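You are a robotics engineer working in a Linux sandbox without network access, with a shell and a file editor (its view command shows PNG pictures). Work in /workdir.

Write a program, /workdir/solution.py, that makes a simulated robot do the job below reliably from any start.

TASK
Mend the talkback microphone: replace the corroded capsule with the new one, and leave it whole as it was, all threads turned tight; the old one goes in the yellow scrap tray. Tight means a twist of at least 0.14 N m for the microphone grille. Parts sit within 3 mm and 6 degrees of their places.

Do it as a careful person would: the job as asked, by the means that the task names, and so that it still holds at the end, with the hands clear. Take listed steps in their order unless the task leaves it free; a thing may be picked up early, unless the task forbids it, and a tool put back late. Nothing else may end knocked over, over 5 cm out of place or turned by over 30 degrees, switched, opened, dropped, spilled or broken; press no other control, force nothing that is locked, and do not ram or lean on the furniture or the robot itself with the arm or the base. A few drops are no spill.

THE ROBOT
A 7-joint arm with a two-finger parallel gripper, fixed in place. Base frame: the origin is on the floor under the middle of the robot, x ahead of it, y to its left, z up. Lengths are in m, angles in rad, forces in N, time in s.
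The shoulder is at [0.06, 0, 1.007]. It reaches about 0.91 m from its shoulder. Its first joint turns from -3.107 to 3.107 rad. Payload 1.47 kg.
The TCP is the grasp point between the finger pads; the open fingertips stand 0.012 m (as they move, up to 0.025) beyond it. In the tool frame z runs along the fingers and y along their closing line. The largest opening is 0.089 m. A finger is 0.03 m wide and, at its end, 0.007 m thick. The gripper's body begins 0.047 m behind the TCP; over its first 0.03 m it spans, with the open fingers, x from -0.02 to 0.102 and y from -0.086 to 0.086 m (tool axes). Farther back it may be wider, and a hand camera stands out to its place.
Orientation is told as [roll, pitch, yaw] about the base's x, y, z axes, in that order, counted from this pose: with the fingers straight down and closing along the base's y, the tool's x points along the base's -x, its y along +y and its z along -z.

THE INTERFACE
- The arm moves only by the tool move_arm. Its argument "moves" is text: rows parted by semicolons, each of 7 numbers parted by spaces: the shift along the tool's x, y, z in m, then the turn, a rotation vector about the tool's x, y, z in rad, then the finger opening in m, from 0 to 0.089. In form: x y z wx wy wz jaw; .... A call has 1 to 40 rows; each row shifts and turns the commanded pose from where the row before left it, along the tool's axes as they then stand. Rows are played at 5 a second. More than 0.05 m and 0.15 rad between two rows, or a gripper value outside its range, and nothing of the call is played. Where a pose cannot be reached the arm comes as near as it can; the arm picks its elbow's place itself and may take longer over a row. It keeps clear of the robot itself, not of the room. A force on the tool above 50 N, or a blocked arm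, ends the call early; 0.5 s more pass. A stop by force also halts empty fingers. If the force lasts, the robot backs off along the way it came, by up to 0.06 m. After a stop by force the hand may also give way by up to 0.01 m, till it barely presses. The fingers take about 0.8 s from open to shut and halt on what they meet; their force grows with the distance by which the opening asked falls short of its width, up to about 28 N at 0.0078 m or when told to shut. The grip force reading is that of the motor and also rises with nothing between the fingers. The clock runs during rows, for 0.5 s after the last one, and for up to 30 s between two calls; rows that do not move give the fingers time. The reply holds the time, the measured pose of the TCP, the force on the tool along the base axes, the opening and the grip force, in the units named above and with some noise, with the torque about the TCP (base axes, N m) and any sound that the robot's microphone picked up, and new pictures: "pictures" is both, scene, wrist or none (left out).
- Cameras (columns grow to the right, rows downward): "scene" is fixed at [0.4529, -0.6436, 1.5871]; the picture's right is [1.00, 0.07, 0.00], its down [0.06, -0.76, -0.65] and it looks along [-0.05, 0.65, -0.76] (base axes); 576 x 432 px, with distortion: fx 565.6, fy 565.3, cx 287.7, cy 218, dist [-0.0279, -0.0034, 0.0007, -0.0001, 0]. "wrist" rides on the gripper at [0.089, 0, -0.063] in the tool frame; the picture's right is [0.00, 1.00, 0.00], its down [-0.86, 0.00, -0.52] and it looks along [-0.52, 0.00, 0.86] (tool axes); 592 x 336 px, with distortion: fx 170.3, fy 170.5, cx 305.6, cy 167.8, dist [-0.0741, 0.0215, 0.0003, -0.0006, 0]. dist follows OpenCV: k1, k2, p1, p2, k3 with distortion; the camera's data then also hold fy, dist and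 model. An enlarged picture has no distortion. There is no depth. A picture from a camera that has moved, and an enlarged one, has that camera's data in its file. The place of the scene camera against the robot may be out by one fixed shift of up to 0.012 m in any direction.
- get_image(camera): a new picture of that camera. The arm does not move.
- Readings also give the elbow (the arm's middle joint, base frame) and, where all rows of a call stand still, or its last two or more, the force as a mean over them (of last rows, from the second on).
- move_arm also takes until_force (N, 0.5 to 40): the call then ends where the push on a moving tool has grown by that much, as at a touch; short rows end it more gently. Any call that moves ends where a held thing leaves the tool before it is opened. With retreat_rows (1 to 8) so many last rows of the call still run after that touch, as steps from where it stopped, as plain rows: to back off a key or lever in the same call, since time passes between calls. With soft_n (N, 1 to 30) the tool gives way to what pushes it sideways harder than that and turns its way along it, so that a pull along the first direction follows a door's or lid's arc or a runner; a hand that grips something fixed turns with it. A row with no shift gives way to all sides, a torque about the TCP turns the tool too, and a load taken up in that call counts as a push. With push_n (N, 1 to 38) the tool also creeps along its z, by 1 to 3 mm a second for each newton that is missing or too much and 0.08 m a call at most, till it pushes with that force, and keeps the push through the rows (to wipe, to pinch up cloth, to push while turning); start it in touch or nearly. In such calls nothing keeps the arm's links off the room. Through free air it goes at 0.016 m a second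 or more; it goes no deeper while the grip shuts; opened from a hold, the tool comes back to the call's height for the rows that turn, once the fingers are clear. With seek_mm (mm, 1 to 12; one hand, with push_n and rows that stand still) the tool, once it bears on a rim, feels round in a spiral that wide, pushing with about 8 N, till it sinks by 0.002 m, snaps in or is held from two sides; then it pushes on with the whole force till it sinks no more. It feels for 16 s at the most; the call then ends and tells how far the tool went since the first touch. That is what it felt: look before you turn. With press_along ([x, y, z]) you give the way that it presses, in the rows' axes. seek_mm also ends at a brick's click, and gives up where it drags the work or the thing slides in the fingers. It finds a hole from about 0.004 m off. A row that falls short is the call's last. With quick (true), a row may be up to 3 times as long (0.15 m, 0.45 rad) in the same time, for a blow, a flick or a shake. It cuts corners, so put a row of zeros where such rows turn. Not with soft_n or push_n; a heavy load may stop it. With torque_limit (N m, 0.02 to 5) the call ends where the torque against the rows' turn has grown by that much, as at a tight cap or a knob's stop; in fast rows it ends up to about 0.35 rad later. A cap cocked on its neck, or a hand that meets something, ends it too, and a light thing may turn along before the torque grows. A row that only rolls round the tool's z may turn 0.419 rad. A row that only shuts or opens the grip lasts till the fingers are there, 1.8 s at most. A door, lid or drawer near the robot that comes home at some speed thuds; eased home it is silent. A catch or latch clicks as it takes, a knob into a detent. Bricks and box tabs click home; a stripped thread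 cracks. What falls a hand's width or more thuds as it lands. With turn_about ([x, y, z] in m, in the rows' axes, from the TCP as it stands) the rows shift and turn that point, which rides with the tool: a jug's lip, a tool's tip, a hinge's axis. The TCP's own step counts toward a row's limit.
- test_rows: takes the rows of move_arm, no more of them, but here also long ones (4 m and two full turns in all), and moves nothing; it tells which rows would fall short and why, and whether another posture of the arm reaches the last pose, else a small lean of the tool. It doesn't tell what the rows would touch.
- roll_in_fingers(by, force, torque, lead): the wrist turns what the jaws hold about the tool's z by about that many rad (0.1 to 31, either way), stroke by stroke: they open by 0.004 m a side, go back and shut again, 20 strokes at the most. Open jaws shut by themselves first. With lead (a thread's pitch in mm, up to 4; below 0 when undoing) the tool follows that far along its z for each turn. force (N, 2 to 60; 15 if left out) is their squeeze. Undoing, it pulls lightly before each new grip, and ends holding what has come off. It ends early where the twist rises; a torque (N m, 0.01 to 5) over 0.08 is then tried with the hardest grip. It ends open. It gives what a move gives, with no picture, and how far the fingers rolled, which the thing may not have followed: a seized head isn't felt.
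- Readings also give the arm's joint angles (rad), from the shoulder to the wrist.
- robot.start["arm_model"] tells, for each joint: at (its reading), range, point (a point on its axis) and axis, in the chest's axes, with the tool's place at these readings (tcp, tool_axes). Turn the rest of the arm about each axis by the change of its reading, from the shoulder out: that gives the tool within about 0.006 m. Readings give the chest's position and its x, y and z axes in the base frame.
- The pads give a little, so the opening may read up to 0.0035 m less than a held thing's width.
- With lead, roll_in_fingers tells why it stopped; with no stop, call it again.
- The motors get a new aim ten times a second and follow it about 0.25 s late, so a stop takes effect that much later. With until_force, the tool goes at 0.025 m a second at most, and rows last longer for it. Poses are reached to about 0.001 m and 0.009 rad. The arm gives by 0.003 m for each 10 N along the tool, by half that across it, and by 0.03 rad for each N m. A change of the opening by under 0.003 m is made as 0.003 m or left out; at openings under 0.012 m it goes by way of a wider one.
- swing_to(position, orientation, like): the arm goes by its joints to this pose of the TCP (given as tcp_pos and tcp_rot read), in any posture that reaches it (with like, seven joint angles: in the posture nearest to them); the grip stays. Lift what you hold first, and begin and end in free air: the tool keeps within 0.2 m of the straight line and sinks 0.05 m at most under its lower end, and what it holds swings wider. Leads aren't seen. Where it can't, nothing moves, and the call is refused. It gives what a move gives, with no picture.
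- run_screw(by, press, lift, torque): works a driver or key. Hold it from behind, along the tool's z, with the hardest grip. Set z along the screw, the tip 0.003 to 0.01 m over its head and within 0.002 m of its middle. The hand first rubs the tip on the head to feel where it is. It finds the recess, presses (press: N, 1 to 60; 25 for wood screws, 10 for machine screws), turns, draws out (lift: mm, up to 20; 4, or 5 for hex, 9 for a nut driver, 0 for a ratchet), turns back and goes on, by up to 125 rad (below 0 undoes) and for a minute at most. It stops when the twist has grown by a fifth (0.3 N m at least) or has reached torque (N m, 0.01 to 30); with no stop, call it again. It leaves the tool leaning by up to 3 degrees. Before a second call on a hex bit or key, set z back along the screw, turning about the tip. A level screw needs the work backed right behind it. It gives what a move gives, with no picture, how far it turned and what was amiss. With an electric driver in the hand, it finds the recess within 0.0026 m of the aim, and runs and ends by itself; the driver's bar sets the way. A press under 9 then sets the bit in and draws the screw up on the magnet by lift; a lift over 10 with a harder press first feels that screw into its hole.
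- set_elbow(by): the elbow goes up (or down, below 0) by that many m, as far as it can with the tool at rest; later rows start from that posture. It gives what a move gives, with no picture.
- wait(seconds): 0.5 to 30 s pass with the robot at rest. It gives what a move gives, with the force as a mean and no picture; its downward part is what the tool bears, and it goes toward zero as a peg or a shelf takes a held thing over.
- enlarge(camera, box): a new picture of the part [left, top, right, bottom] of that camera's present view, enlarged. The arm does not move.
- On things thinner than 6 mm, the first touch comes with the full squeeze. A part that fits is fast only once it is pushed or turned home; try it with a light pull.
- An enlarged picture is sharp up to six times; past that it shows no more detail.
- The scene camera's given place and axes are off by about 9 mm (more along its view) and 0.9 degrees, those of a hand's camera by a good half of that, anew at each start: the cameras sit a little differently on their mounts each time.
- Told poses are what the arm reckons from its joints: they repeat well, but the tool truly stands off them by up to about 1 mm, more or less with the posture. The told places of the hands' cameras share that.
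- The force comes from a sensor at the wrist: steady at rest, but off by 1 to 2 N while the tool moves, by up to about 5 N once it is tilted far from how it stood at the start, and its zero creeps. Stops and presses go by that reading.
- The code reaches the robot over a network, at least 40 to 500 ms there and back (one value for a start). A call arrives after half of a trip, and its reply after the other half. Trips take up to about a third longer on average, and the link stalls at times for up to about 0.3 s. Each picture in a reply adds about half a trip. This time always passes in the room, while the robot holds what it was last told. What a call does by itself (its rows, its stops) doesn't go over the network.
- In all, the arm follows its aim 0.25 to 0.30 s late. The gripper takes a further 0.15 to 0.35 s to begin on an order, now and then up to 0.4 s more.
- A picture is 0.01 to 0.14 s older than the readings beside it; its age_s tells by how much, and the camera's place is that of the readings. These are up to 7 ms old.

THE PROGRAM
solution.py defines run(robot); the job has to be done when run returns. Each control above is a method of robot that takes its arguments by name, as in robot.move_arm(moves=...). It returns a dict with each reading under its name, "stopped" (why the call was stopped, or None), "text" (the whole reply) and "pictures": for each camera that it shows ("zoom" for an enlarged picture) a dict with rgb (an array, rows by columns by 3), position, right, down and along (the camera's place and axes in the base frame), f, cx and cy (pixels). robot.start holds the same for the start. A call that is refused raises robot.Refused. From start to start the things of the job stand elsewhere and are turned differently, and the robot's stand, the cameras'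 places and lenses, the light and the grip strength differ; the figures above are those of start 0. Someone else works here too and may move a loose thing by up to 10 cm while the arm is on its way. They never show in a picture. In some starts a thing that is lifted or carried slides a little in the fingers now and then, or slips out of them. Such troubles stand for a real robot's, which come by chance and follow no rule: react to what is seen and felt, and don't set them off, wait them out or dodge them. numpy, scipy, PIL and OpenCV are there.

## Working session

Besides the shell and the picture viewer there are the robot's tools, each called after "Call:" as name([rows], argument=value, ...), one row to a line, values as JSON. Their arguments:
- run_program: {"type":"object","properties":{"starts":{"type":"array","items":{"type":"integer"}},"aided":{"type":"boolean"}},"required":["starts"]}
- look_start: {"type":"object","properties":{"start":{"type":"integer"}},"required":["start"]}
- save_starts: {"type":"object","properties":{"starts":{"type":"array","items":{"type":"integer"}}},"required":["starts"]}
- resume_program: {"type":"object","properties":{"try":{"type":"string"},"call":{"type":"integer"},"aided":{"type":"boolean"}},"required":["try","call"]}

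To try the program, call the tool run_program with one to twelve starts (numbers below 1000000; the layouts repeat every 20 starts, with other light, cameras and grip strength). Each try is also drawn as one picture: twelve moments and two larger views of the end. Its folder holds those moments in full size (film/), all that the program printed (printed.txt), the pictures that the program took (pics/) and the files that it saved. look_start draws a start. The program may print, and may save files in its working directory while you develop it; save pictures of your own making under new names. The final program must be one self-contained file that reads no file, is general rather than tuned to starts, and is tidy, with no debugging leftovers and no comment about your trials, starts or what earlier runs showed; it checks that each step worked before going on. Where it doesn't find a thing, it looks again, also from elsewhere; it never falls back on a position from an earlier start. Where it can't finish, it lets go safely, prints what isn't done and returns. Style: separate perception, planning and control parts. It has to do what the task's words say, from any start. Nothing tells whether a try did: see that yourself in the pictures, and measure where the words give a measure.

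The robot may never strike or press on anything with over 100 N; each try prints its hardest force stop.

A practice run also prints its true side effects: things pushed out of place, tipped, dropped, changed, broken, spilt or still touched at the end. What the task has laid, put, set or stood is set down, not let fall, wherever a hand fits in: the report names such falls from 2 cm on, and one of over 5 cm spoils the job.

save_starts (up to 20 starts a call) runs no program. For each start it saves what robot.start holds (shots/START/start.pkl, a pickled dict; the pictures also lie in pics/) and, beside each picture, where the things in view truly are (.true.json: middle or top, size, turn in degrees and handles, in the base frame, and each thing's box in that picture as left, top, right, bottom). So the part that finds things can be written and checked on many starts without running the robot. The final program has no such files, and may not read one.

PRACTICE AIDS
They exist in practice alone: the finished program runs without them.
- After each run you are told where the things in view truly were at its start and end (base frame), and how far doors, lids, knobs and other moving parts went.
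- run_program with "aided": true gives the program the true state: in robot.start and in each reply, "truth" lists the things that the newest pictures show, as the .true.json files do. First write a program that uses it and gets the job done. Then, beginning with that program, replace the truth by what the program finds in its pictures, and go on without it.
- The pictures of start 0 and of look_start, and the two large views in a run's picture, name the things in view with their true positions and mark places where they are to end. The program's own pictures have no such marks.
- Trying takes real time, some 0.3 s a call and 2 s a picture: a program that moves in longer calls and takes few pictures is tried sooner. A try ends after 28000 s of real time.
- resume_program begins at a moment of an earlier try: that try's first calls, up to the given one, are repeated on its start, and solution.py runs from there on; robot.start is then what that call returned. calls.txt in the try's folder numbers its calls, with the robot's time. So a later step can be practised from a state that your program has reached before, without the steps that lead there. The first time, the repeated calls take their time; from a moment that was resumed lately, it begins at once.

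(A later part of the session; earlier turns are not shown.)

```bash
cd /workdir; ls; cat lib2.py; echo ------; cat aided2.py
```

```text
aided1.py
aided2.py
lib.py
lib2.py
pics
pr.sh
runs
sheet.py
shots
solution.py
start0
tmp
import numpy as np, cv2, pickle
from scipy.spatial.transform import Rotation as Rot
R0=np.diag([-1.,1.,-1.]); UP=np.array([0,0,1.])
def rot_of(rpy): return Rot.from_euler('xyz',rpy).as_matrix()@R0
def down(yaw,pitch=0.): return Rot.from_euler('z',yaw).as_matrix()@Rot.from_euler('y',pitch).as_matrix()@R0
def wrap(a): return (a+np.pi)%(2*np.pi)-np.pi
def project(pic,P):
    P=np.atleast_2d(P)-pic['position']
    z=P@pic['along']; x=P@pic['right']/z; y=P@pic['down']/z
    d=pic.get('dist')
    if d is not None:
        r2=x*x+y*y; k=1+d[0]*r2+d[1]*r2*r2+d[4]*r2**3
        x,y=x*k+2*d[2]*x*y+d[3]*(r2+2*x*x), y*k+d[2]*(r2+2*y*y)+2*d[3]*x*y
    return np.stack([pic['f']*x+pic['cx'],pic.get('fy',pic['f'])*y+pic['cy']],1)
KEYS={'talkback microphone':'mic','microphone grille':'gri','foam liner':'foam','new capsule':'new','corroded capsule':'old','yellow scrap tray':'tray'}
class Arm:
    def __init__(s,robot):
        s.r=robot; s.T={}; s.n=0; s.jaw=min(0.089,robot.start['opening']); s.cams=dict(robot.start.get('pictures') or {}); s.take('start',robot.start); s.sync()
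    def sync(s): s.ap,s.aR=s.p.copy(),s.R.copy()
    def take(s,tag,o):
        s.last=o; s.p=np.array(o['tcp_pos']); s.R=rot_of(o['tcp_rot']); s.yaw=o['tcp_rot'][2]
        s.F=np.array(o.get('mean force',o['wrist_force'])); s.M=np.array(o['wrist_torque']); s.j7=o['joint angles'][6]; s.open=o['opening']
        s.extra=[l for l in o['text'].split('\n') if not l.startswith(('time_s','tcp_','wrist_','mean force','opening','grasp_','joint','elbow','chest','truth'))]
        t=s.truth(o)
        print('%-7s t%.1f p%s r%s F%s T%s o%.4f g%.1f j7 %.2f'%(tag,o['time_s'],o['tcp_pos'],o['tcp_rot'],s.F.round(1).tolist(),o['wrist_torque'],o['opening'],o['grasp_force'],s.j7),[e[:90] for e in s.extra] or '',t)
        return o
    def truth(s,o):
        t=''
        for x in o.get('truth') or []:
            k=KEYS.get(x['name'])
            if k=='tray' and 'top' not in x: continue
            if k:
                v=(x.get('centre',x.get('top')),x['yaw'],x.get('tilt',0))
                if s.T.get(k)!=v: t+=' |%s %s y%d t%d'%(k,*v)
                s.T[k]=v
        return t
    def at(s,k): return np.array(s.T[k][0])
    def rows(s,tag,rows,**kw):
        for k in range(0,len(rows),40):
            o=s.take(tag,s.r.move_arm(moves='; '.join(' '.join('%.6f'%v for v in r) for r in rows[k:k+40]),**kw))
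            if o['stopped'] or 'out of reach' in o['text']:
                s.sync(); return False
        if 'soft_n' in kw or 'push_n' in kw: s.sync()
        return True
    def seg(s,p,R,step,turn,wind=None):
        rv=Rot.from_matrix(R@s.aR.T).as_rotvec()
        if wind is not None:
            rest=Rot.from_matrix(Rot.from_euler('z',-wind).as_matrix()@R@s.aR.T).as_rotvec()
        else: wind,rest=0.,rv
        n=max(1,int(np.ceil(max(np.linalg.norm(p-s.ap)/step,(abs(wind)+np.linalg.norm(rest))/turn))))
        out=[];Rc=s.aR
        for i in range(1,n+1):
            Rn=Rot.from_euler('z',wind*i/n).as_matrix()@Rot.from_rotvec(rest*i/n).as_matrix()@s.aR
            out.append([*(Rc.T@((p-s.ap)/n)),*Rot.from_matrix(Rc.T@Rn).as_rotvec(),s.jaw]); Rc=Rn
        s.ap,s.aR=p,R
        return out
    def wind_to(s,yaw,p):
        daz=wrap(np.arctan2(p[1],p[0]-0.06)-np.arctan2(s.p[1],s.p[0]-0.06))
        d=wrap(yaw-s.yaw)
        return min((d,d-2*np.pi,d+2*np.pi),key=lambda w:abs(s.j7+daz-w))
    def go(s,p,yaw=None,jaw=None,step=0.04,tag='go',fine=False,hold=0,**kw):
        p=np.array(p,float)
        if jaw is not None: s.jaw=jaw
        s.sync()
        w=0. if yaw is None else s.wind_to(yaw,p)
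        R=down(s.yaw if yaw is None else yaw)
        if fine: rows=s.seg(p+0.004*UP,R,step,0.14,w)+s.seg(p,R,0.0041,0.14)
        else: rows=s.seg(p,R,step,0.14,w)
        ok=s.rows(tag,rows+[[0]*6+[s.jaw]]*hold,**kw)
        if ok and fine and np.linalg.norm((s.p-p)[:2])>0.0002:
            s.sync(); ok=s.rows(tag+'+',s.seg(p+0.004*UP,R,step,0.14)+s.seg(p,R,0.0041,0.14))
        return ok
    def shift(s,d,step=0.004,tag='shift',hold=0,**kw):
        return s.rows(tag,s.seg(s.ap+np.array(d,float),s.aR,step,0.14)+[[0]*6+[s.jaw]]*hold,**kw)
    def still(s,n,tag,jaw=None,**kw):
        if jaw is not None: s.jaw=jaw
        return s.rows(tag,[[0]*6+[s.jaw]]*n,**kw)
    def spin(s,ang,dz=0.,per=0.1,hold=0,tag='spin',**kw):
        n=max(1,int(np.ceil(abs(ang)/per-1e-6)))
        s.ap=s.ap+s.aR[:,2]*dz; s.aR=s.aR@Rot.from_rotvec([0,0,ang]).as_matrix()
        return s.rows(tag,[[0,0,dz/n,0,0,ang/n,s.jaw]]*n+[[0]*6+[s.jaw]]*hold,**kw)
    def keep(s,name,pic,o):
        s.n+=1
        pickle.dump(dict(pic=pic,tcp=s.last['tcp_pos'],rot=s.last['tcp_rot'],opening=s.last['opening'],truth=o.get('truth')),open('%03d_%s.pkl'%(s.n,name),'wb'))
    def snap(s,cam,name):
        o=s.r.get_image(camera=cam); s.keep(name,o['pictures'][cam],o); print('  snap',s.truth(o))
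    def zoom(s,cam,P,half,name):
        pic=dict(s.cams[cam])
        if cam=='wrist':
            st=s.r.start; Rs=rot_of(st['tcp_rot']); D=s.R@Rs.T
            pic['position']=s.p+D@(pic['position']-np.array(st['tcp_pos']))
            for k in ('right','down','along'): pic[k]=D@pic[k]
        u,v=project(pic,P)[0]; h,w=pic['rgb'].shape[:2]
        box=[int(max(0,u-half)),int(max(0,v-half)),int(min(w,u+half)),int(min(h,v+half))]
        o=s.r.enlarge(camera=cam,box=box); s.keep(name,o['pictures']['zoom'],o); print('  zoom',s.truth(o))
------
def zmax(p):
    r=np.hypot(p[0]-0.06,p[1]); return 0.76+np.sqrt(max(0.638**2-(r-0.076)**2,0))
def az(p): return np.arctan2(p[1],p[0]-0.06)
def carry(a,p,yaw,top,**kw):
    p=np.array(p,float)
    if a.p[2]<min(top,zmax(a.p))-0.002: a.go([*a.p[:2],min(top,zmax(a.p))],step=0.02,tag='up')
    q=a.p.copy(); rows=[]; a.sync(); w=a.wind_to(yaw,p); y0=a.yaw
    n=max(1,int(np.ceil(max(np.linalg.norm((p-q)[:2])/0.03,abs(w)/0.13))))
    for i in range(1,n+1):
        x=q+(p-q)*i/n; x[2]=min(top,zmax(x)); rows+=a.seg(x,down(y0+w*i/n),0.045,0.14)
    a.rows('carry',rows)
    a.go(p,yaw,**kw)
def away(p,m,off=0.):
    return np.arctan2(m[1]-p[1],m[0]-p[0])+off
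def heard(a,w): return any(w in e for e in a.extra)
class Lost(Exception): pass
def run(robot):
    try: job(robot)
    except Lost: print('LOST')
def job(robot):
    a=Arm(robot)
    m=a.at('gri'); A=az(m); tyaw=np.radians(a.T['tray'][1]); u=np.array([np.cos(tyaw),np.sin(tyaw),0]); v=np.array([u[1],-u[0],0])
    parks=[]
    for s,t in [(0.14,0),(0.14,0.04),(0.14,-0.04),(0.2,0),(0.2,0.04),(0.26,0),(0.26,0.04),(0.32,0),(0.38,0),(0.44,0)]:
        q=m+s*u+t*v
        if all(np.linalg.norm((q-o)[:2])>0.08 for o in parks+[a.at('new')]): parks.append(q)
    pg,pf=parks[:2]
    def at(p,z): return np.array([p[0],p[1],z])
    def centre(z,jaw,yaw,hold=0.):
        a.go(at(m,z),yaw-1.6,fine=True,jaw=jaw)
        a.still(2,'grip',jaw=hold,soft_n=1)
        a.still(1,'open',jaw=jaw)
        a.spin(-1.6,per=0.4)
        a.still(2,'grip',jaw=hold,soft_n=1)
    def place(p,z,jaw,k):
        carry(a,at(p,z+0.012),away(p,m,0.7),1.065,pictures='wrist'); check(k)
        a.shift([0,0,-0.025],step=0.003,until_force=2,tag='touch')
        a.still(1,'open',jaw=jaw)
    def pick(k,z,jaw,hold):
        a.snap('scene',k); p=a.at(k); y=away(p,m,0.7)
        a.jaw=jaw
        carry(a,at(p,z+0.06),y+1.57,1.07); a.zoom('wrist',a.at(k),50,k); p=a.at(k)
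        a.go(at(p,z),y,fine=True)
        a.still(2,'grip',jaw=hold)
    def check(k):
        d=a.at(k)-a.p
        print('   HELD',k,(a.R.T@d).round(4),a.T[k][1:])
        if np.linalg.norm(d)>0.04:
            a.snap('scene','lost'); a.snap('wrist','lost'); a.zoom('scene',a.at(k),40,'lost'); raise Lost()
    for i in range(4):
        a.go(at(m,1.075),A+0.5+i*np.pi/2,step=0.05); a.snap('wrist','survey'); a.zoom('wrist',at(m,0.95),55,'mic')
    m=a.at('gri')
    a.go(at(m,0.996),fine=True,jaw=0.07)
    a.still(2,'grip',jaw=0.,soft_n=1); a.still(1,'open',jaw=0.066)
    for s in range(7):
        a.spin(2.7-a.j7,per=0.4)
        a.still(2,'grip',jaw=0.,soft_n=1)
        a.spin(-5.3,per=0.14,soft_n=2,tag='undo')
        if s>=2:
            z=a.p[2]; a.shift([0,0,0.004],hold=3,tag='pull')
            if a.p[2]-z>0.002 and a.F[2]>-2: break
            a.shift([0,0,-0.004],tag='back')
        a.still(1,'open',jaw=0.066)
    m=a.p.copy(); zg=a.p[2]-0.004-0.973
    a.shift([0,0,0.06],step=0.01); a.zoom('wrist',a.p-0.03*UP,70,'heldgri')
    place(pg,0.85+zg,0.075,'gri')
    a.jaw=0.055; carry(a,at(m,1.06),A+2,1.06); a.zoom('wrist',at(m,0.995),50,'foam')
    a.go(at(m,1.015),fine=True); a.still(2,'grip',jaw=0.031,soft_n=1)
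    a.shift([0,0,0.045],step=0.01); a.zoom('wrist',a.p-0.03*UP,60,'heldfoam')
    place(pf,0.89,0.055,'foam')
    a.jaw=0.045; carry(a,at(m,1.05),A+2,1.05); a.zoom('wrist',at(m,0.99),45,'old')
    centre(1.006,0.04,A+3.6)
    m=a.p.copy()
    for k in range(12):
        a.shift([0,0,0.003],hold=3,tag='pull')
        if heard(a,'pop') or a.p[2]>m[2]+0.003 or a.F[2]<-15: break
    if a.p[2]<m[2]+0.003:
        for k in range(10):
            a.spin(0.015*(1 if k%2 else -1)*(k+1),hold=3,tag='twist')
            if heard(a,'pop') or a.p[2]>m[2]+0.003: break
    a.go(at(m,1.05),pictures='scene'); a.zoom('wrist',at(m,1.0),55,'heldold')
    t=a.at('tray'); carry(a,at(t,0.90),tyaw+np.pi,1.05,pictures='wrist'); check('old')
    a.shift([0,0,-0.025],step=0.003,until_force=2,tag='touch'); a.still(1,'open',jaw=0.04)
    pick('new',0.881,0.05,0.)
    a.still(1,'open',jaw=0.04); a.spin(1.57 if a.j7<0 else -1.57,per=0.3); a.still(2,'grip',jaw=0.)
    carry(a,at(m,1.045),A+3.6,1.05); a.zoom('wrist',at(m,1.0),45,'heldnew'); check('new')
    a.go(at(m,1.017),fine=True)
    a.still(8,'seek',push_n=12,seek_mm=3)
    a.still(8,'push',push_n=15,soft_n=2,pictures='scene')
    a.still(1,'open',jaw=0.04)
    a.go(at(m,1.04),fine=True); a.still(1,'shut',jaw=0.)
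    a.shift([0,0,-0.02],step=0.003,until_force=2,tag='touch')
    for f in (20,26,32,38):
        a.still(8,'push%d'%f,push_n=f,soft_n=2)
        if heard(a,'snap'): break
    else:
        for k in range(6):
            a.shift([0,0,-0.002],hold=3,tag='more')
            if heard(a,'snap') or a.F[2]>46: break
    a.shift([0,0,0.05],step=0.01); a.zoom('wrist',at(m,0.99),45,'new')
    FJ=[0.0355,0.0345,0.0335][int(a.T['mic'][1])%3]; print('FJ',FJ)
    pick('foam',0.89,0.055,FJ); a.still(4,'wait')
    carry(a,at(m,1.065),A+3.6,1.065); a.zoom('wrist',at(m,1.02),55,'heldfoam'); check('foam')
    m=m-(a.at('foam')-a.p)*[1,1,0]
    a.go(at(m,1.05),fine=True)
    a.shift([0,0,-0.04],step=0.003,until_force=1.5,tag='touch'); a.still(1,'open',jaw=0.055); m=a.at('mic'); a.go(at(m,1.06)); a.zoom('wrist',at(m,0.995),50,'foam')
    pick('gri',0.878,0.075,0.)
    a.still(1,'open',jaw=0.07); a.spin(1.57 if a.j7<0 else -1.57,per=0.3); a.still(2,'grip',jaw=0.)
    carry(a,at(m,1.065),A+5.8,1.065); a.zoom('wrist',at(m,1.03),70,'heldgri'); check('gri')
    a.go(at(m,1.05),fine=True)
    a.shift([0,0,-0.06],step=0.003,until_force=2,tag='touch',pictures='scene')
    for s in range(6):
        ok=a.spin(5.3,per=0.14,push_n=4,soft_n=2,torque_limit=0.1,tag='screw')
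        if not ok: break
        a.still(1,'open',jaw=0.066); a.spin(-2.7-a.j7,per=0.4); a.still(2,'grip',jaw=0.,soft_n=1)
    for k in range(10):
        a.spin(0.08,per=0.04,hold=2,tag='tight')
        if abs(a.M[2])>0.4 or heard(a,'heard'): break
    a.still(1,'open',jaw=0.075); a.go(at(m,1.07),pictures='scene')
```

```bash
cd /workdir; cat pr.sh; cat sheet.py; ls runs; ls runs/014_start42; for s in 42 85 106 129; do echo == $s; grep -n -i "touch" runs/014_start$s/printed.txt | cut -c1-220 | head -20; done
```

```text
#!/bin/bash
# compact view of a printed log
sed -E 's/ r\[[^]]*\]//; s/, /,/g; s/stopped in row [0-9]+: the //; s/ j7 [-0-9.]+//' "$1" | cut -c1-${2:-190}
import sys,cv2,numpy as np
out=sys.argv[1]; cols=int(sys.argv[2]); fs=sys.argv[3:]
ims=[]
for f in fs:
    if f.endswith('.pkl'):
        import pickle
        im=pickle.load(open(f,'rb'))['pic']['rgb'][:,:,::-1].copy()
    else: im=cv2.imread(f)
    cv2.putText(im,'/'.join(f.split('/')[-1:])[:-4],(3,14),0,0.5,(0,255,0),1); ims.append(im)
h=max(i.shape[0] for i in ims); w=max(i.shape[1] for i in ims)
rows=(len(ims)+cols-1)//cols
S=np.zeros((rows*h,cols*w,3),np.uint8)
for k,im in enumerate(ims): S[k//cols*h:k//cols*h+im.shape[0],k%cols*w:k%cols*w+im.shape[1]]=im
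cv2.imwrite(out,S)
002_start3
003_start3
004_start3
005_start3
006_start3
007_start3
008_start3
009_start3
010_start3
011_start3
012_start0
013_start0
014_start106
014_start129
014_start21
014_start42
014_start64
014_start85
001_survey.pkl
002_mic.pkl
003_survey.pkl
004_mic.pkl
005_survey.pkl
006_mic.pkl
007_survey.pkl
008_mic.pkl
009_heldgri.pkl
010_foam.pkl
011_heldfoam.pkl
012_old.pkl
013_heldold.pkl
014_new.pkl
015_new.pkl
016_heldnew.pkl
017_new.pkl
018_foam.pkl
019_foam.pkl
020_heldfoam.pkl
021_foam.pkl
022_gri.pkl
023_gri.pkl
024_heldgri.pkl
calls.txt
film
film.png
pics
printed.txt
solution.py
== 42
41:touch   t97.6 p[0.3666, -0.4629, 0.878] r[-0.003, -0.002, 1.489] F[-0.2, 0.0, 0.5] T[-0.04, -0.06, 0.0] o0.0542 g27.8 j7 0.59 ['stopped in row 6: the force on the tool changed by as much as was asked; the commanded po
56:touch   t119.7 p[0.2819, -0.5468, 0.8909] r[-0.002, -0.004, 1.49] F[-0.2, 0.2, 0.8] T[-0.01, -0.02, 0.0] o0.0363 g16.4 j7 0.34 ['stopped in row 6: the force on the tool changed by as much as was asked; the commanded p
75:touch   t149.4 p[0.6514, -0.1698, 0.8853] r[0.002, 0.0, 0.784] F[-0.5, 0.7, 0.8] T[-0.09, -0.03, 0.0] o0.0248 g27.7 j7 1.99 ['stopped in row 8: the force on the tool changed by as much as was asked; the commanded pos'
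95:seek    t185.6 p[0.5062, -0.3194, 1.008] r[0.01, 0.027, 2.983] F[-1.0, 0.4, 6.4] T[-0.09, -0.14, 0.0] o0.0248 g28.4 j7 -0.48 ['the tool went since the first touch: [-0.0014, 0.0005, 0.0003]', 'stopped in row 8: it san
101:touch   t195.5 p[0.5075, -0.3205, 1.0306] r[-0.002, -0.002, 2.984] F[-0.1, 0.4, 1.0] T[-0.04, 0.0, 0.01] o0.0000 g21.6 j7 -0.48 ['stopped in row 5: the force on the tool changed by as much as was asked; the commanded
122:touch   t225.7 p[0.5076, -0.3195, 1.0448] r[-0.002, -0.003, 2.985] F[0.0, 0.6, 0.3] T[-0.08, 0.01, 0.0] o0.0335 g1.2 j7 -0.50 ['stopped in row 3: the force on the tool changed by as much as was asked; the commanded p
144:touch   t260.7 p[0.5074, -0.3202, 1.0028] r[0.005, -0.002, -1.1] F[-2.7, 1.1, 1.0] T[0.02, -0.03, 0.02] o0.0542 g28.3 j7 -2.67 ['stopped in row 18: the force on the tool changed by as much as was asked; the commanded
== 85
41:touch   t95.1 p[0.5318, -0.2933, 0.8791] r[-0.001, 0.0, 1.483] F[0.1, -0.2, 0.4] T[0.03, 0.02, 0.01] o0.0540 g27.9 j7 1.04 ['stopped in row 6: the force on the tool changed by as much as was asked; the commanded pos']
56:touch   t115.6 p[0.4469, -0.3776, 0.8901] r[0.002, 0.003, 1.487] F[0.0, 0.1, 0.4] T[0.02, 0.03, 0.02] o0.0369 g17.5 j7 0.80 ['stopped in row 7: the force on the tool changed by as much as was asked; the commanded pos'
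76:touch   t145.0 p[0.7218, -0.0281, 0.8853] r[-0.002, 0.0, 0.791] F[-0.5, -0.3, 0.4] T[0.05, 0.03, 0.01] o0.0248 g28.1 j7 2.21 ['stopped in row 8: the force on the tool changed by as much as was asked; the commanded pos
95:seek    t176.1 p[0.6313, -0.1938, 1.0061] r[0.0, -0.003, -3.009] F[-1.8, -0.3, 5.1] T[0.08, 0.02, 0.0] o0.0248 g28.1 j7 -0.51 ['the tool went since the first touch: [-0.0007, 0.0002, -0.0062]', 'heard: snap', 'stopped
101:touch   t185.6 p[0.6319, -0.1927, 1.0294] r[0.001, 0.0, -3.009] F[-0.1, -0.2, 0.5] T[0.04, 0.01, 0.02] o0.0000 g21.4 j7 -0.51 ['stopped in row 5: the force on the tool changed by as much as was asked; the commanded p
129:touch   t226.5 p[0.6317, -0.194, 1.0439] r[-0.002, -0.002, -3.009] F[-0.3, -0.4, -0.2] T[0.06, -0.03, 0.01] o0.0335 g1.8 j7 -0.51 ['stopped in row 4: the force on the tool changed by as much as was asked; the command
151:touch   t262.4 p[0.6314, -0.1938, 1.0007] r[0.002, 0.002, -0.817] F[0.3, -0.7, 0.4] T[0.09, 0.03, -0.01] o0.0540 g28.4 j7 -2.62 ['stopped in row 19: the force on the tool changed by as much as was asked; the commande
== 106
41:touch   t101.8 p[0.325, -0.2849, 0.8783] r[0.0, 0.002, 1.198] F[0.2, 0.3, 0.3] T[-0.02, 0.02, 0.01] o0.0536 g27.7 j7 1.15 ['stopped in row 6: the force on the tool changed by as much as was asked; the commanded pos'] 
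56:touch   t125.1 p[0.2268, -0.4399, 0.8894] r[-0.002, 0.003, 1.48] F[0.0, -0.1, 0.4] T[0.04, 0.01, 0.0] o0.0360 g16.4 j7 0.41 ['stopped in row 6: the force on the tool changed by as much as was asked; the commanded pos'
75:touch   t156.9 p[0.5807, -0.0991, 0.888] r[0.0, 0.0, 0.787] F[0.5, 0.2, 0.4] T[-0.01, 0.04, 0.01] o0.0248 g28.0 j7 2.16 ['stopped in row 7: the force on the tool changed by as much as was asked; the commanded pos']  |
95:seek    t195.9 p[0.4519, -0.2133, 1.0077] r[0.012, 0.018, 3.091] F[0.4, 0.6, 6.2] T[0.02, 0.06, -0.01] o0.0248 g28.3 j7 -0.42 ['the tool went since the first touch: [-0.0007, 0.0008, 0.0003]', 'stopped in row 8: it sa
101:touch   t206.6 p[0.4524, -0.215, 1.0308] r[-0.002, 0.002, 3.089] F[0.5, 0.4, 0.6] T[-0.05, 0.09, 0.0] o0.0000 g22.2 j7 -0.43 ['stopped in row 5: the force on the tool changed by as much as was asked; the commanded po
124:touch   t245.7 p[0.4524, -0.2146, 1.0089] r[-0.002, 0.0, 3.101] F[0.5, 0.1, 0.0] T[-0.02, 0.09, 0.01] o0.0356 g0.0 j7 -0.43   |foam [0.453, -0.215, 0.994] y-77 t0
146:touch   t284.8 p[0.4523, -0.2141, 1.0005] r[-0.004, 0.0, -0.981] F[0.5, 0.0, 0.0] T[0.0, 0.06, 0.0] o0.0536 g27.9 j7 -2.61 ['stopped in row 19: the force on the tool changed by as much as was asked; the commanded po'
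== 129
42:touch   t113.8 p[0.4878, -0.2656, 0.8799] r[0.003, 0.0, 1.206] F[-0.1, -0.3, 0.5] T[0.05, -0.01, -0.01] o0.0525 g27.4 j7 1.30 ['stopped in row 5: the force on the tool changed by as much as was asked; the commanded po
56:touch   t136.4 p[0.4319, -0.3781, 0.8906] r[0.002, -0.003, 1.489] F[0.1, 0.1, 0.5] T[-0.03, 0.02, 0.0] o0.0367 g15.9 j7 0.75 ['stopped in row 6: the force on the tool changed by as much as was asked; the commanded pos
75:touch   t168.9 p[0.6867, -0.0618, 0.8842] r[0.005, -0.005, 0.778] F[-0.4, 0.0, 0.1] T[0.0, -0.01, 0.0] o0.0248 g28.4 j7 2.13 ['stopped in row 8: the force on the tool changed by as much as was asked; the commanded pos
94:seek    t208.6 p[0.6157, -0.1951, 1.0069] r[-0.005, -0.014, -3.018] F[-0.4, 1.3, 7.0] T[0.03, 0.09, 0.0] o0.0248 g28.0 j7 -0.47 ['the tool went since the first touch: [0.0011, 0.0001, 0.0001]', 'stopped in row 8: it s
100:touch   t219.8 p[0.6144, -0.1959, 1.0305] r[0.002, -0.007, -3.018] F[0.1, 0.1, 0.8] T[0.0, 0.0, 0.0] o0.0000 g21.8 j7 -0.47 ['stopped in row 6: the force on the tool changed by as much as was asked; the commanded pos
122:touch   t257.4 p[0.6133, -0.1946, 1.0156] r[-0.002, 0.002, -3.023] F[-0.3, 0.1, 0.2] T[-0.03, -0.03, -0.01] o0.0363 g5.5 j7 -0.48 ['stopped in row 14: the force on the tool changed by as much as was asked; the comman
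144:touch   t297.4 p[0.6149, -0.1943, 1.0031] r[0.0, 0.002, -0.824] F[-0.6, 1.0, -3.3] T[-0.24, 0.1, 0.01] o0.0525 g28.2 j7 -2.62 ['stopped in row 18: the force on the tool changed by as much as was asked; the commanded 
```

```bash
cd /workdir; for s in 42 85 106 129; do echo == $s; ./pr.sh runs/014_start$s/printed.txt 260 | awk '/^FJ/{f=1} f{print; n++} n>17{exit}'; done
```

```text
== 42
FJ 0.0335
  snap 
up      t204.2 p[0.5057,-0.3191,1.0707] F[0.1,0.1,0.4] T[0.0,0.02,0.0] o0.0552 g0.0  
carry   t207.2 p[0.2805,-0.5473,1.0689] F[0.3,0.3,0.0] T[-0.04,0.05,0.01] o0.0552 g0.1  
go      t208.5 p[0.281,-0.547,0.9518] F[0.3,0.1,0.6] T[-0.02,0.03,0.0] o0.0552 g0.0  
  zoom 
go      t212.1 p[0.2805,-0.5461,0.8892] F[0.2,0.2,0.2] T[-0.02,0.03,0.01] o0.0552 g0.0  
go+     t213.2 p[0.2807,-0.5476,0.8898] F[-0.1,0.5,0.1] T[-0.07,-0.01,0.01] o0.0552 g0.1  
grip    t214.8 p[0.2807,-0.5476,0.89] F[0.1,0.3,0.4] T[-0.04,0.04,0.01] o0.0335 g1.2   |foam [0.28,-0.547,0.869] y-134 t0
wait    t216.3 p[0.2807,-0.5476,0.89] F[0.0,0.3,0.5] T[-0.02,0.03,0.0] o0.0335 g0.8  
up      t218.9 p[0.2807,-0.5475,1.0645] F[0.0,0.0,0.3] T[0.01,0.0,0.0] o0.0335 g0.8   |foam [0.28,-0.547,1.043] y-134 t0
carry   t222.0 p[0.5064,-0.3199,1.0672] F[0.0,0.2,0.3] T[-0.04,-0.01,0.01] o0.0335 g0.8   |foam [0.505,-0.321,1.046] y-48 t0
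go      t222.9 p[0.5078,-0.3199,1.0657] F[0.0,0.2,0.0] T[-0.03,0.01,0.01] o0.0335 g0.9   |foam [0.507,-0.321,1.044] y-48 t0
  zoom 
   HELD foam [-0.0007  0.0013  0.0217] (-48.0,0)
go      t224.3 p[0.5083,-0.3191,1.0496] F[0.1,0.2,0.4] T[-0.03,0.02,0.01] o0.0335 g1.6   |foam [0.507,-0.32,1.028] y-48 t1
touch   t225.7 p[0.5076,-0.3195,1.0448] F[0.0,0.6,0.3] T[-0.08,0.01,0.0] o0.0335 g1.2 ['force on the tool changed by as much as was asked; the commanded pos']  |foam [0.507,-0.32,1.024] y-49 t3
open    t227.0 p[0.5076,-0.3196,1.0447] F[-0.1,0.2,0.3] T[-0.01,-0.01,0.0] o0.0552 g0.1   |foam [0.509,-0.322,0.994] y-49 t0
== 85
FJ 0.0335
  snap 
up      t204.3 p[0.6297,-0.1919,1.07] F[0.1,-0.1,-0.1] T[0.03,0.01,0.01] o0.0552 g0.2  
carry   t206.8 p[0.4464,-0.3776,1.07] F[0.0,-0.1,-0.4] T[0.02,0.0,0.01] o0.0552 g0.0  
go      t208.3 p[0.4463,-0.3784,0.9505] F[0.1,-0.3,0.3] T[0.05,0.02,0.0] o0.0552 g0.0  
  zoom 
go      t211.7 p[0.4469,-0.3777,0.8903] F[0.0,-0.2,-0.1] T[0.04,0.0,0.01] o0.0552 g0.1  
go+     t212.8 p[0.4472,-0.378,0.8891] F[0.0,-0.2,-0.2] T[0.03,0.0,0.0] o0.0552 g0.1  
grip    t214.4 p[0.4472,-0.378,0.8894] F[-0.1,-0.2,0.1] T[0.05,0.0,0.01] o0.0335 g1.2  
wait    t215.9 p[0.4472,-0.378,0.8894] F[-0.1,-0.1,0.2] T[0.03,-0.01,0.01] o0.0335 g0.8  
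up      t218.4 p[0.4474,-0.3774,1.0645] F[-0.2,0.1,-0.4] T[0.0,-0.02,0.01] o0.0335 g0.9   |foam [0.447,-0.378,1.044] y147 t0
carry   t221.8 p[0.6316,-0.1929,1.0652] F[-0.3,-0.1,0.0] T[0.02,-0.03,0.0] o0.0335 g1.2   |foam [0.632,-0.193,1.045] y-110 t1
go      t222.7 p[0.6328,-0.1938,1.0639] F[-0.1,-0.2,-0.3] T[0.04,0.0,0.01] o0.0335 g1.1   |foam [0.633,-0.194,1.044] y-110 t0
  zoom 
   HELD foam [0.0002 0.0003 0.0199] (-110.0,0)
go      t224.0 p[0.6304,-0.1932,1.05] F[-0.2,-0.3,0.3] T[0.06,-0.03,0.01] o0.0335 g1.0   |foam [0.631,-0.193,1.03] y-110 t0
go+     t225.0 p[0.6318,-0.1937,1.0506] F[-0.1,-0.2,-0.4] T[0.04,0.01,0.01] o0.0335 g1.0   |foam [0.632,-0.194,1.03] y-110 t0
touch   t226.5 p[0.6317,-0.194,1.0439] F[-0.3,-0.4,-0.2] T[0.06,-0.03,0.01] o0.0335 g1.8 ['force on the tool changed by as much as was asked; the commanded pos']  |foam [0.632,-0.194,1.024] y-110 t1
== 106
FJ 0.0355
  snap 
up      t218.5 p[0.449,-0.2138,1.0703] F[0.6,-0.1,-0.3] T[0.01,0.08,0.01] o0.0548 g0.0  
carry   t221.5 p[0.2271,-0.441,1.0702] F[0.5,0.3,-0.6] T[-0.05,0.07,0.01] o0.0548 g0.1  
go      t223.3 p[0.2279,-0.4387,0.9501] F[0.8,0.0,0.0] T[-0.01,0.11,0.0] o0.0548 g0.1  
  zoom 
go      t227.2 p[0.2272,-0.4398,0.8893] F[0.5,-0.1,0.1] T[0.0,0.06,0.01] o0.0548 g0.0  
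go+     t228.4 p[0.2272,-0.44,0.8906] F[0.6,0.1,-0.3] T[-0.01,0.07,0.0] o0.0548 g0.0  
grip    t230.3 p[0.2273,-0.4401,0.8907] F[0.5,0.2,-0.1] T[0.04,0.08,0.0] o0.0360 g0.2  
wait    t232.0 p[0.2273,-0.4401,0.8907] F[0.5,0.2,-0.1] T[-0.04,0.04,0.0] o0.0360 g0.8  
up      t234.6 p[0.2273,-0.4399,1.0649] F[0.9,0.1,-0.2] T[-0.03,0.13,-0.01] o0.0360 g0.3   |foam [0.227,-0.44,1.043] y-172 t0
carry   t238.1 p[0.4514,-0.2131,1.0655] F[0.5,-0.2,-0.3] T[0.03,0.06,0.0] o0.0360 g0.3   |foam [0.451,-0.213,1.044] y-79 t0
go      t239.1 p[0.4525,-0.2146,1.0643] F[0.9,0.0,-0.3] T[0.0,0.12,0.0] o0.0360 g0.4   |foam [0.452,-0.215,1.043] y-79 t0
  zoom  |foam [0.452,-0.214,1.043] y-79 t0
   HELD foam [-0.0005 -0.0005  0.0213] (-79.0,0)
go      t240.8 p[0.4522,-0.215,1.0506] F[0.8,0.3,-0.2] T[-0.05,0.12,0.0] o0.0360 g0.5   |foam [0.452,-0.215,1.029] y-79 t0
go+     t242.1 p[0.4529,-0.2149,1.05] F[0.5,-0.1,-0.2] T[0.01,0.07,0.0] o0.0360 g1.0   |foam [0.453,-0.215,1.028] y-79 t0
touch   t245.7 p[0.4524,-0.2146,1.0089] F[0.5,0.1,0.0] T[-0.02,0.09,0.01] o0.0356 g0.0   |foam [0.453,-0.215,0.994] y-77 t0
== 129
FJ 0.0345
  snap 
up      t229.6 p[0.6124,-0.1953,1.0696] F[-0.1,-0.3,0.0] T[0.03,-0.02,0.0] o0.0548 g0.2  
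carry   t232.3 p[0.4323,-0.3774,1.0708] F[-0.3,-0.3,0.3] T[0.04,-0.05,0.0] o0.0548 g0.2  
go      t233.9 p[0.432,-0.3789,0.9499] F[0.1,-0.4,0.0] T[0.04,0.01,0.01] o0.0548 g0.0  
  zoom 
go      t238.1 p[0.4319,-0.3777,0.8893] F[0.3,-0.1,0.0] T[0.01,0.04,0.0] o0.0548 g0.1  
go+     t239.4 p[0.4312,-0.3775,0.8901] F[-0.1,-0.4,0.1] T[0.05,-0.02,0.0] o0.0548 g0.0  
grip    t241.3 p[0.4312,-0.3775,0.8905] F[-0.2,-0.3,0.3] T[0.04,-0.02,0.0] o0.0340 g1.4   |foam [0.431,-0.378,0.869] y-149 t0
wait    t242.9 p[0.4312,-0.3775,0.8905] F[-0.1,-0.4,0.6] T[0.02,-0.04,0.0] o0.0340 g1.4  
up      t245.6 p[0.4319,-0.3773,1.0653] F[0.0,-0.4,-0.2] T[0.06,-0.02,-0.01] o0.0340 g1.2   |foam [0.432,-0.378,1.043] y-146 t0
carry   t249.4 p[0.6136,-0.1949,1.0639] F[0.3,-0.2,-0.2] T[0.03,0.03,0.0] o0.0340 g0.9   |foam [0.614,-0.195,1.042] y-44 t1
go      t250.5 p[0.6141,-0.1957,1.0648] F[0.1,0.1,0.0] T[-0.02,0.01,-0.01] o0.0340 g1.2   |foam [0.615,-0.196,1.043] y-44 t0
  zoom 
   HELD foam [0.0009 0.0004 0.0218] (-44.0,0)
go      t252.4 p[0.6137,-0.1943,1.0498] F[0.1,0.3,-0.1] T[-0.05,0.0,0.0] o0.0340 g1.1   |foam [0.614,-0.194,1.028] y-44 t0
go+     t253.8 p[0.6131,-0.1946,1.0506] F[0.2,0.1,0.1] T[-0.01,0.03,0.0] o0.0340 g0.5   |foam [0.614,-0.195,1.029] y-44 t0
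touch   t257.4 p[0.6133,-0.1946,1.0156] F[-0.3,0.1,0.2] T[-0.03,-0.03,-0.01] o0.0363 g5.5 ['force on the tool changed by as much as was asked; the commanded po']  |foam [0.614,-0.195,0.994] y-44 t0
```

```bash
cd /workdir; ./pr.sh runs/014_start64/printed.txt 260 | tail -32; cat runs/014_start64/calls.txt | tail -22 | cut -c1-160
```

```text
grip    t132.3 p[0.5551,-0.3412,1.0063] F[0.1,0.5,0.2] T[0.1,0.0,-0.05] o0.0249 g27.7  
pull    t133.8 p[0.5551,-0.3413,1.0063] F[0.5,2.0,-5.0] T[0.06,-0.05,-0.06] o0.0249 g28.3  
pull    t135.4 p[0.5549,-0.3422,1.0128] F[0.3,0.9,-4.9] T[0.04,0.04,0.01] o0.0249 g27.6 ['heard: pop']  |old [0.555,-0.342,0.997] y-140 t1
go      t136.7 p[0.5547,-0.3407,1.0499] F[0.4,-0.2,0.3] T[0.03,0.04,0.0] o0.0000 g23.0 ['heard: thud','held thing left the tool; the commanded pose is now the measured one']  |old [0.446,-0.223,0.875] y-139 t148
  zoom  |old [0.377,-0.15,0.804] y-140 t131
carry   t138.0 p[0.5568,-0.3353,1.0495] F[0.3,-0.2,0.0] T[0.02,0.03,0.0] o0.0000 g22.4 ['heard: thud,thud','held thing left the tool; the commanded pose is now the measured one']  |old [0.256,-0.143,0.013] y-54 t90
go      t141.9 p[0.6151,-0.2059,0.9009] F[0.3,-0.6,0.0] T[0.08,0.04,0.01] o0.0000 g22.8  
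   HELD old [0.2102 0.2937 0.8893] (-54.0,90)
  snap 
  snap 
Traceback (most recent call last):
  File "solution.py",line 113,in run
    try: job(robot)
         ~~~^^^^^^^
  File "solution.py",line 177,in job
    t=a.at('tray'); carry(a,at(t,0.90),tyaw+np.pi,1.05,pictures='wrist'); check('old')
                                                                          ~~~~~^^^^^^^
  File "solution.py",line 144,in check
    a.snap('scene','lost'); a.snap('wrist','lost'); a.zoom('scene',a.at(k),40,'lost'); raise Lost()
                                                    ~~~~~~^^^^^^^^^^^^^^^^^^^^^^^^^^^
  File "solution.py",line 95,in zoom
    o=s.r.enlarge(camera=cam,box=box); s.keep(name,o['pictures']['zoom'],o); print('  zoom',s.truth(o))
Refused: 585 is not a number from 0 to 432
51 112.5 s move_arm
52 114.2 s move_arm
53 116.1 s move_arm
54 117.6 s move_arm
55 119.9 s move_arm
56 122.8 s move_arm
57 123.7 s move_arm
58 123.8 s enlarge
59 125.2 s move_arm
60 126.3 s move_arm
61 127.8 s move_arm
62 129.1 s move_arm
63 130.6 s move_arm
64 132.3 s move_arm
65 133.8 s move_arm
66 135.4 s move_arm
67 136.7 s move_arm
68 137.0 s enlarge
69 138.0 s move_arm
70 141.9 s move_arm
71 142.2 s get_image
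72 142.4 s get_image
```

```bash
cd /workdir; python sheet.py tmp/s1.png 3 runs/014_start42/00[1-9]*.pkl runs/014_start42/01[0-2]*.pkl; python sheet.py tmp/s2.png 3 runs/014_start42/01[3-9]*.pkl runs/014_start42/02*.pkl
```

```text
(no output)
```

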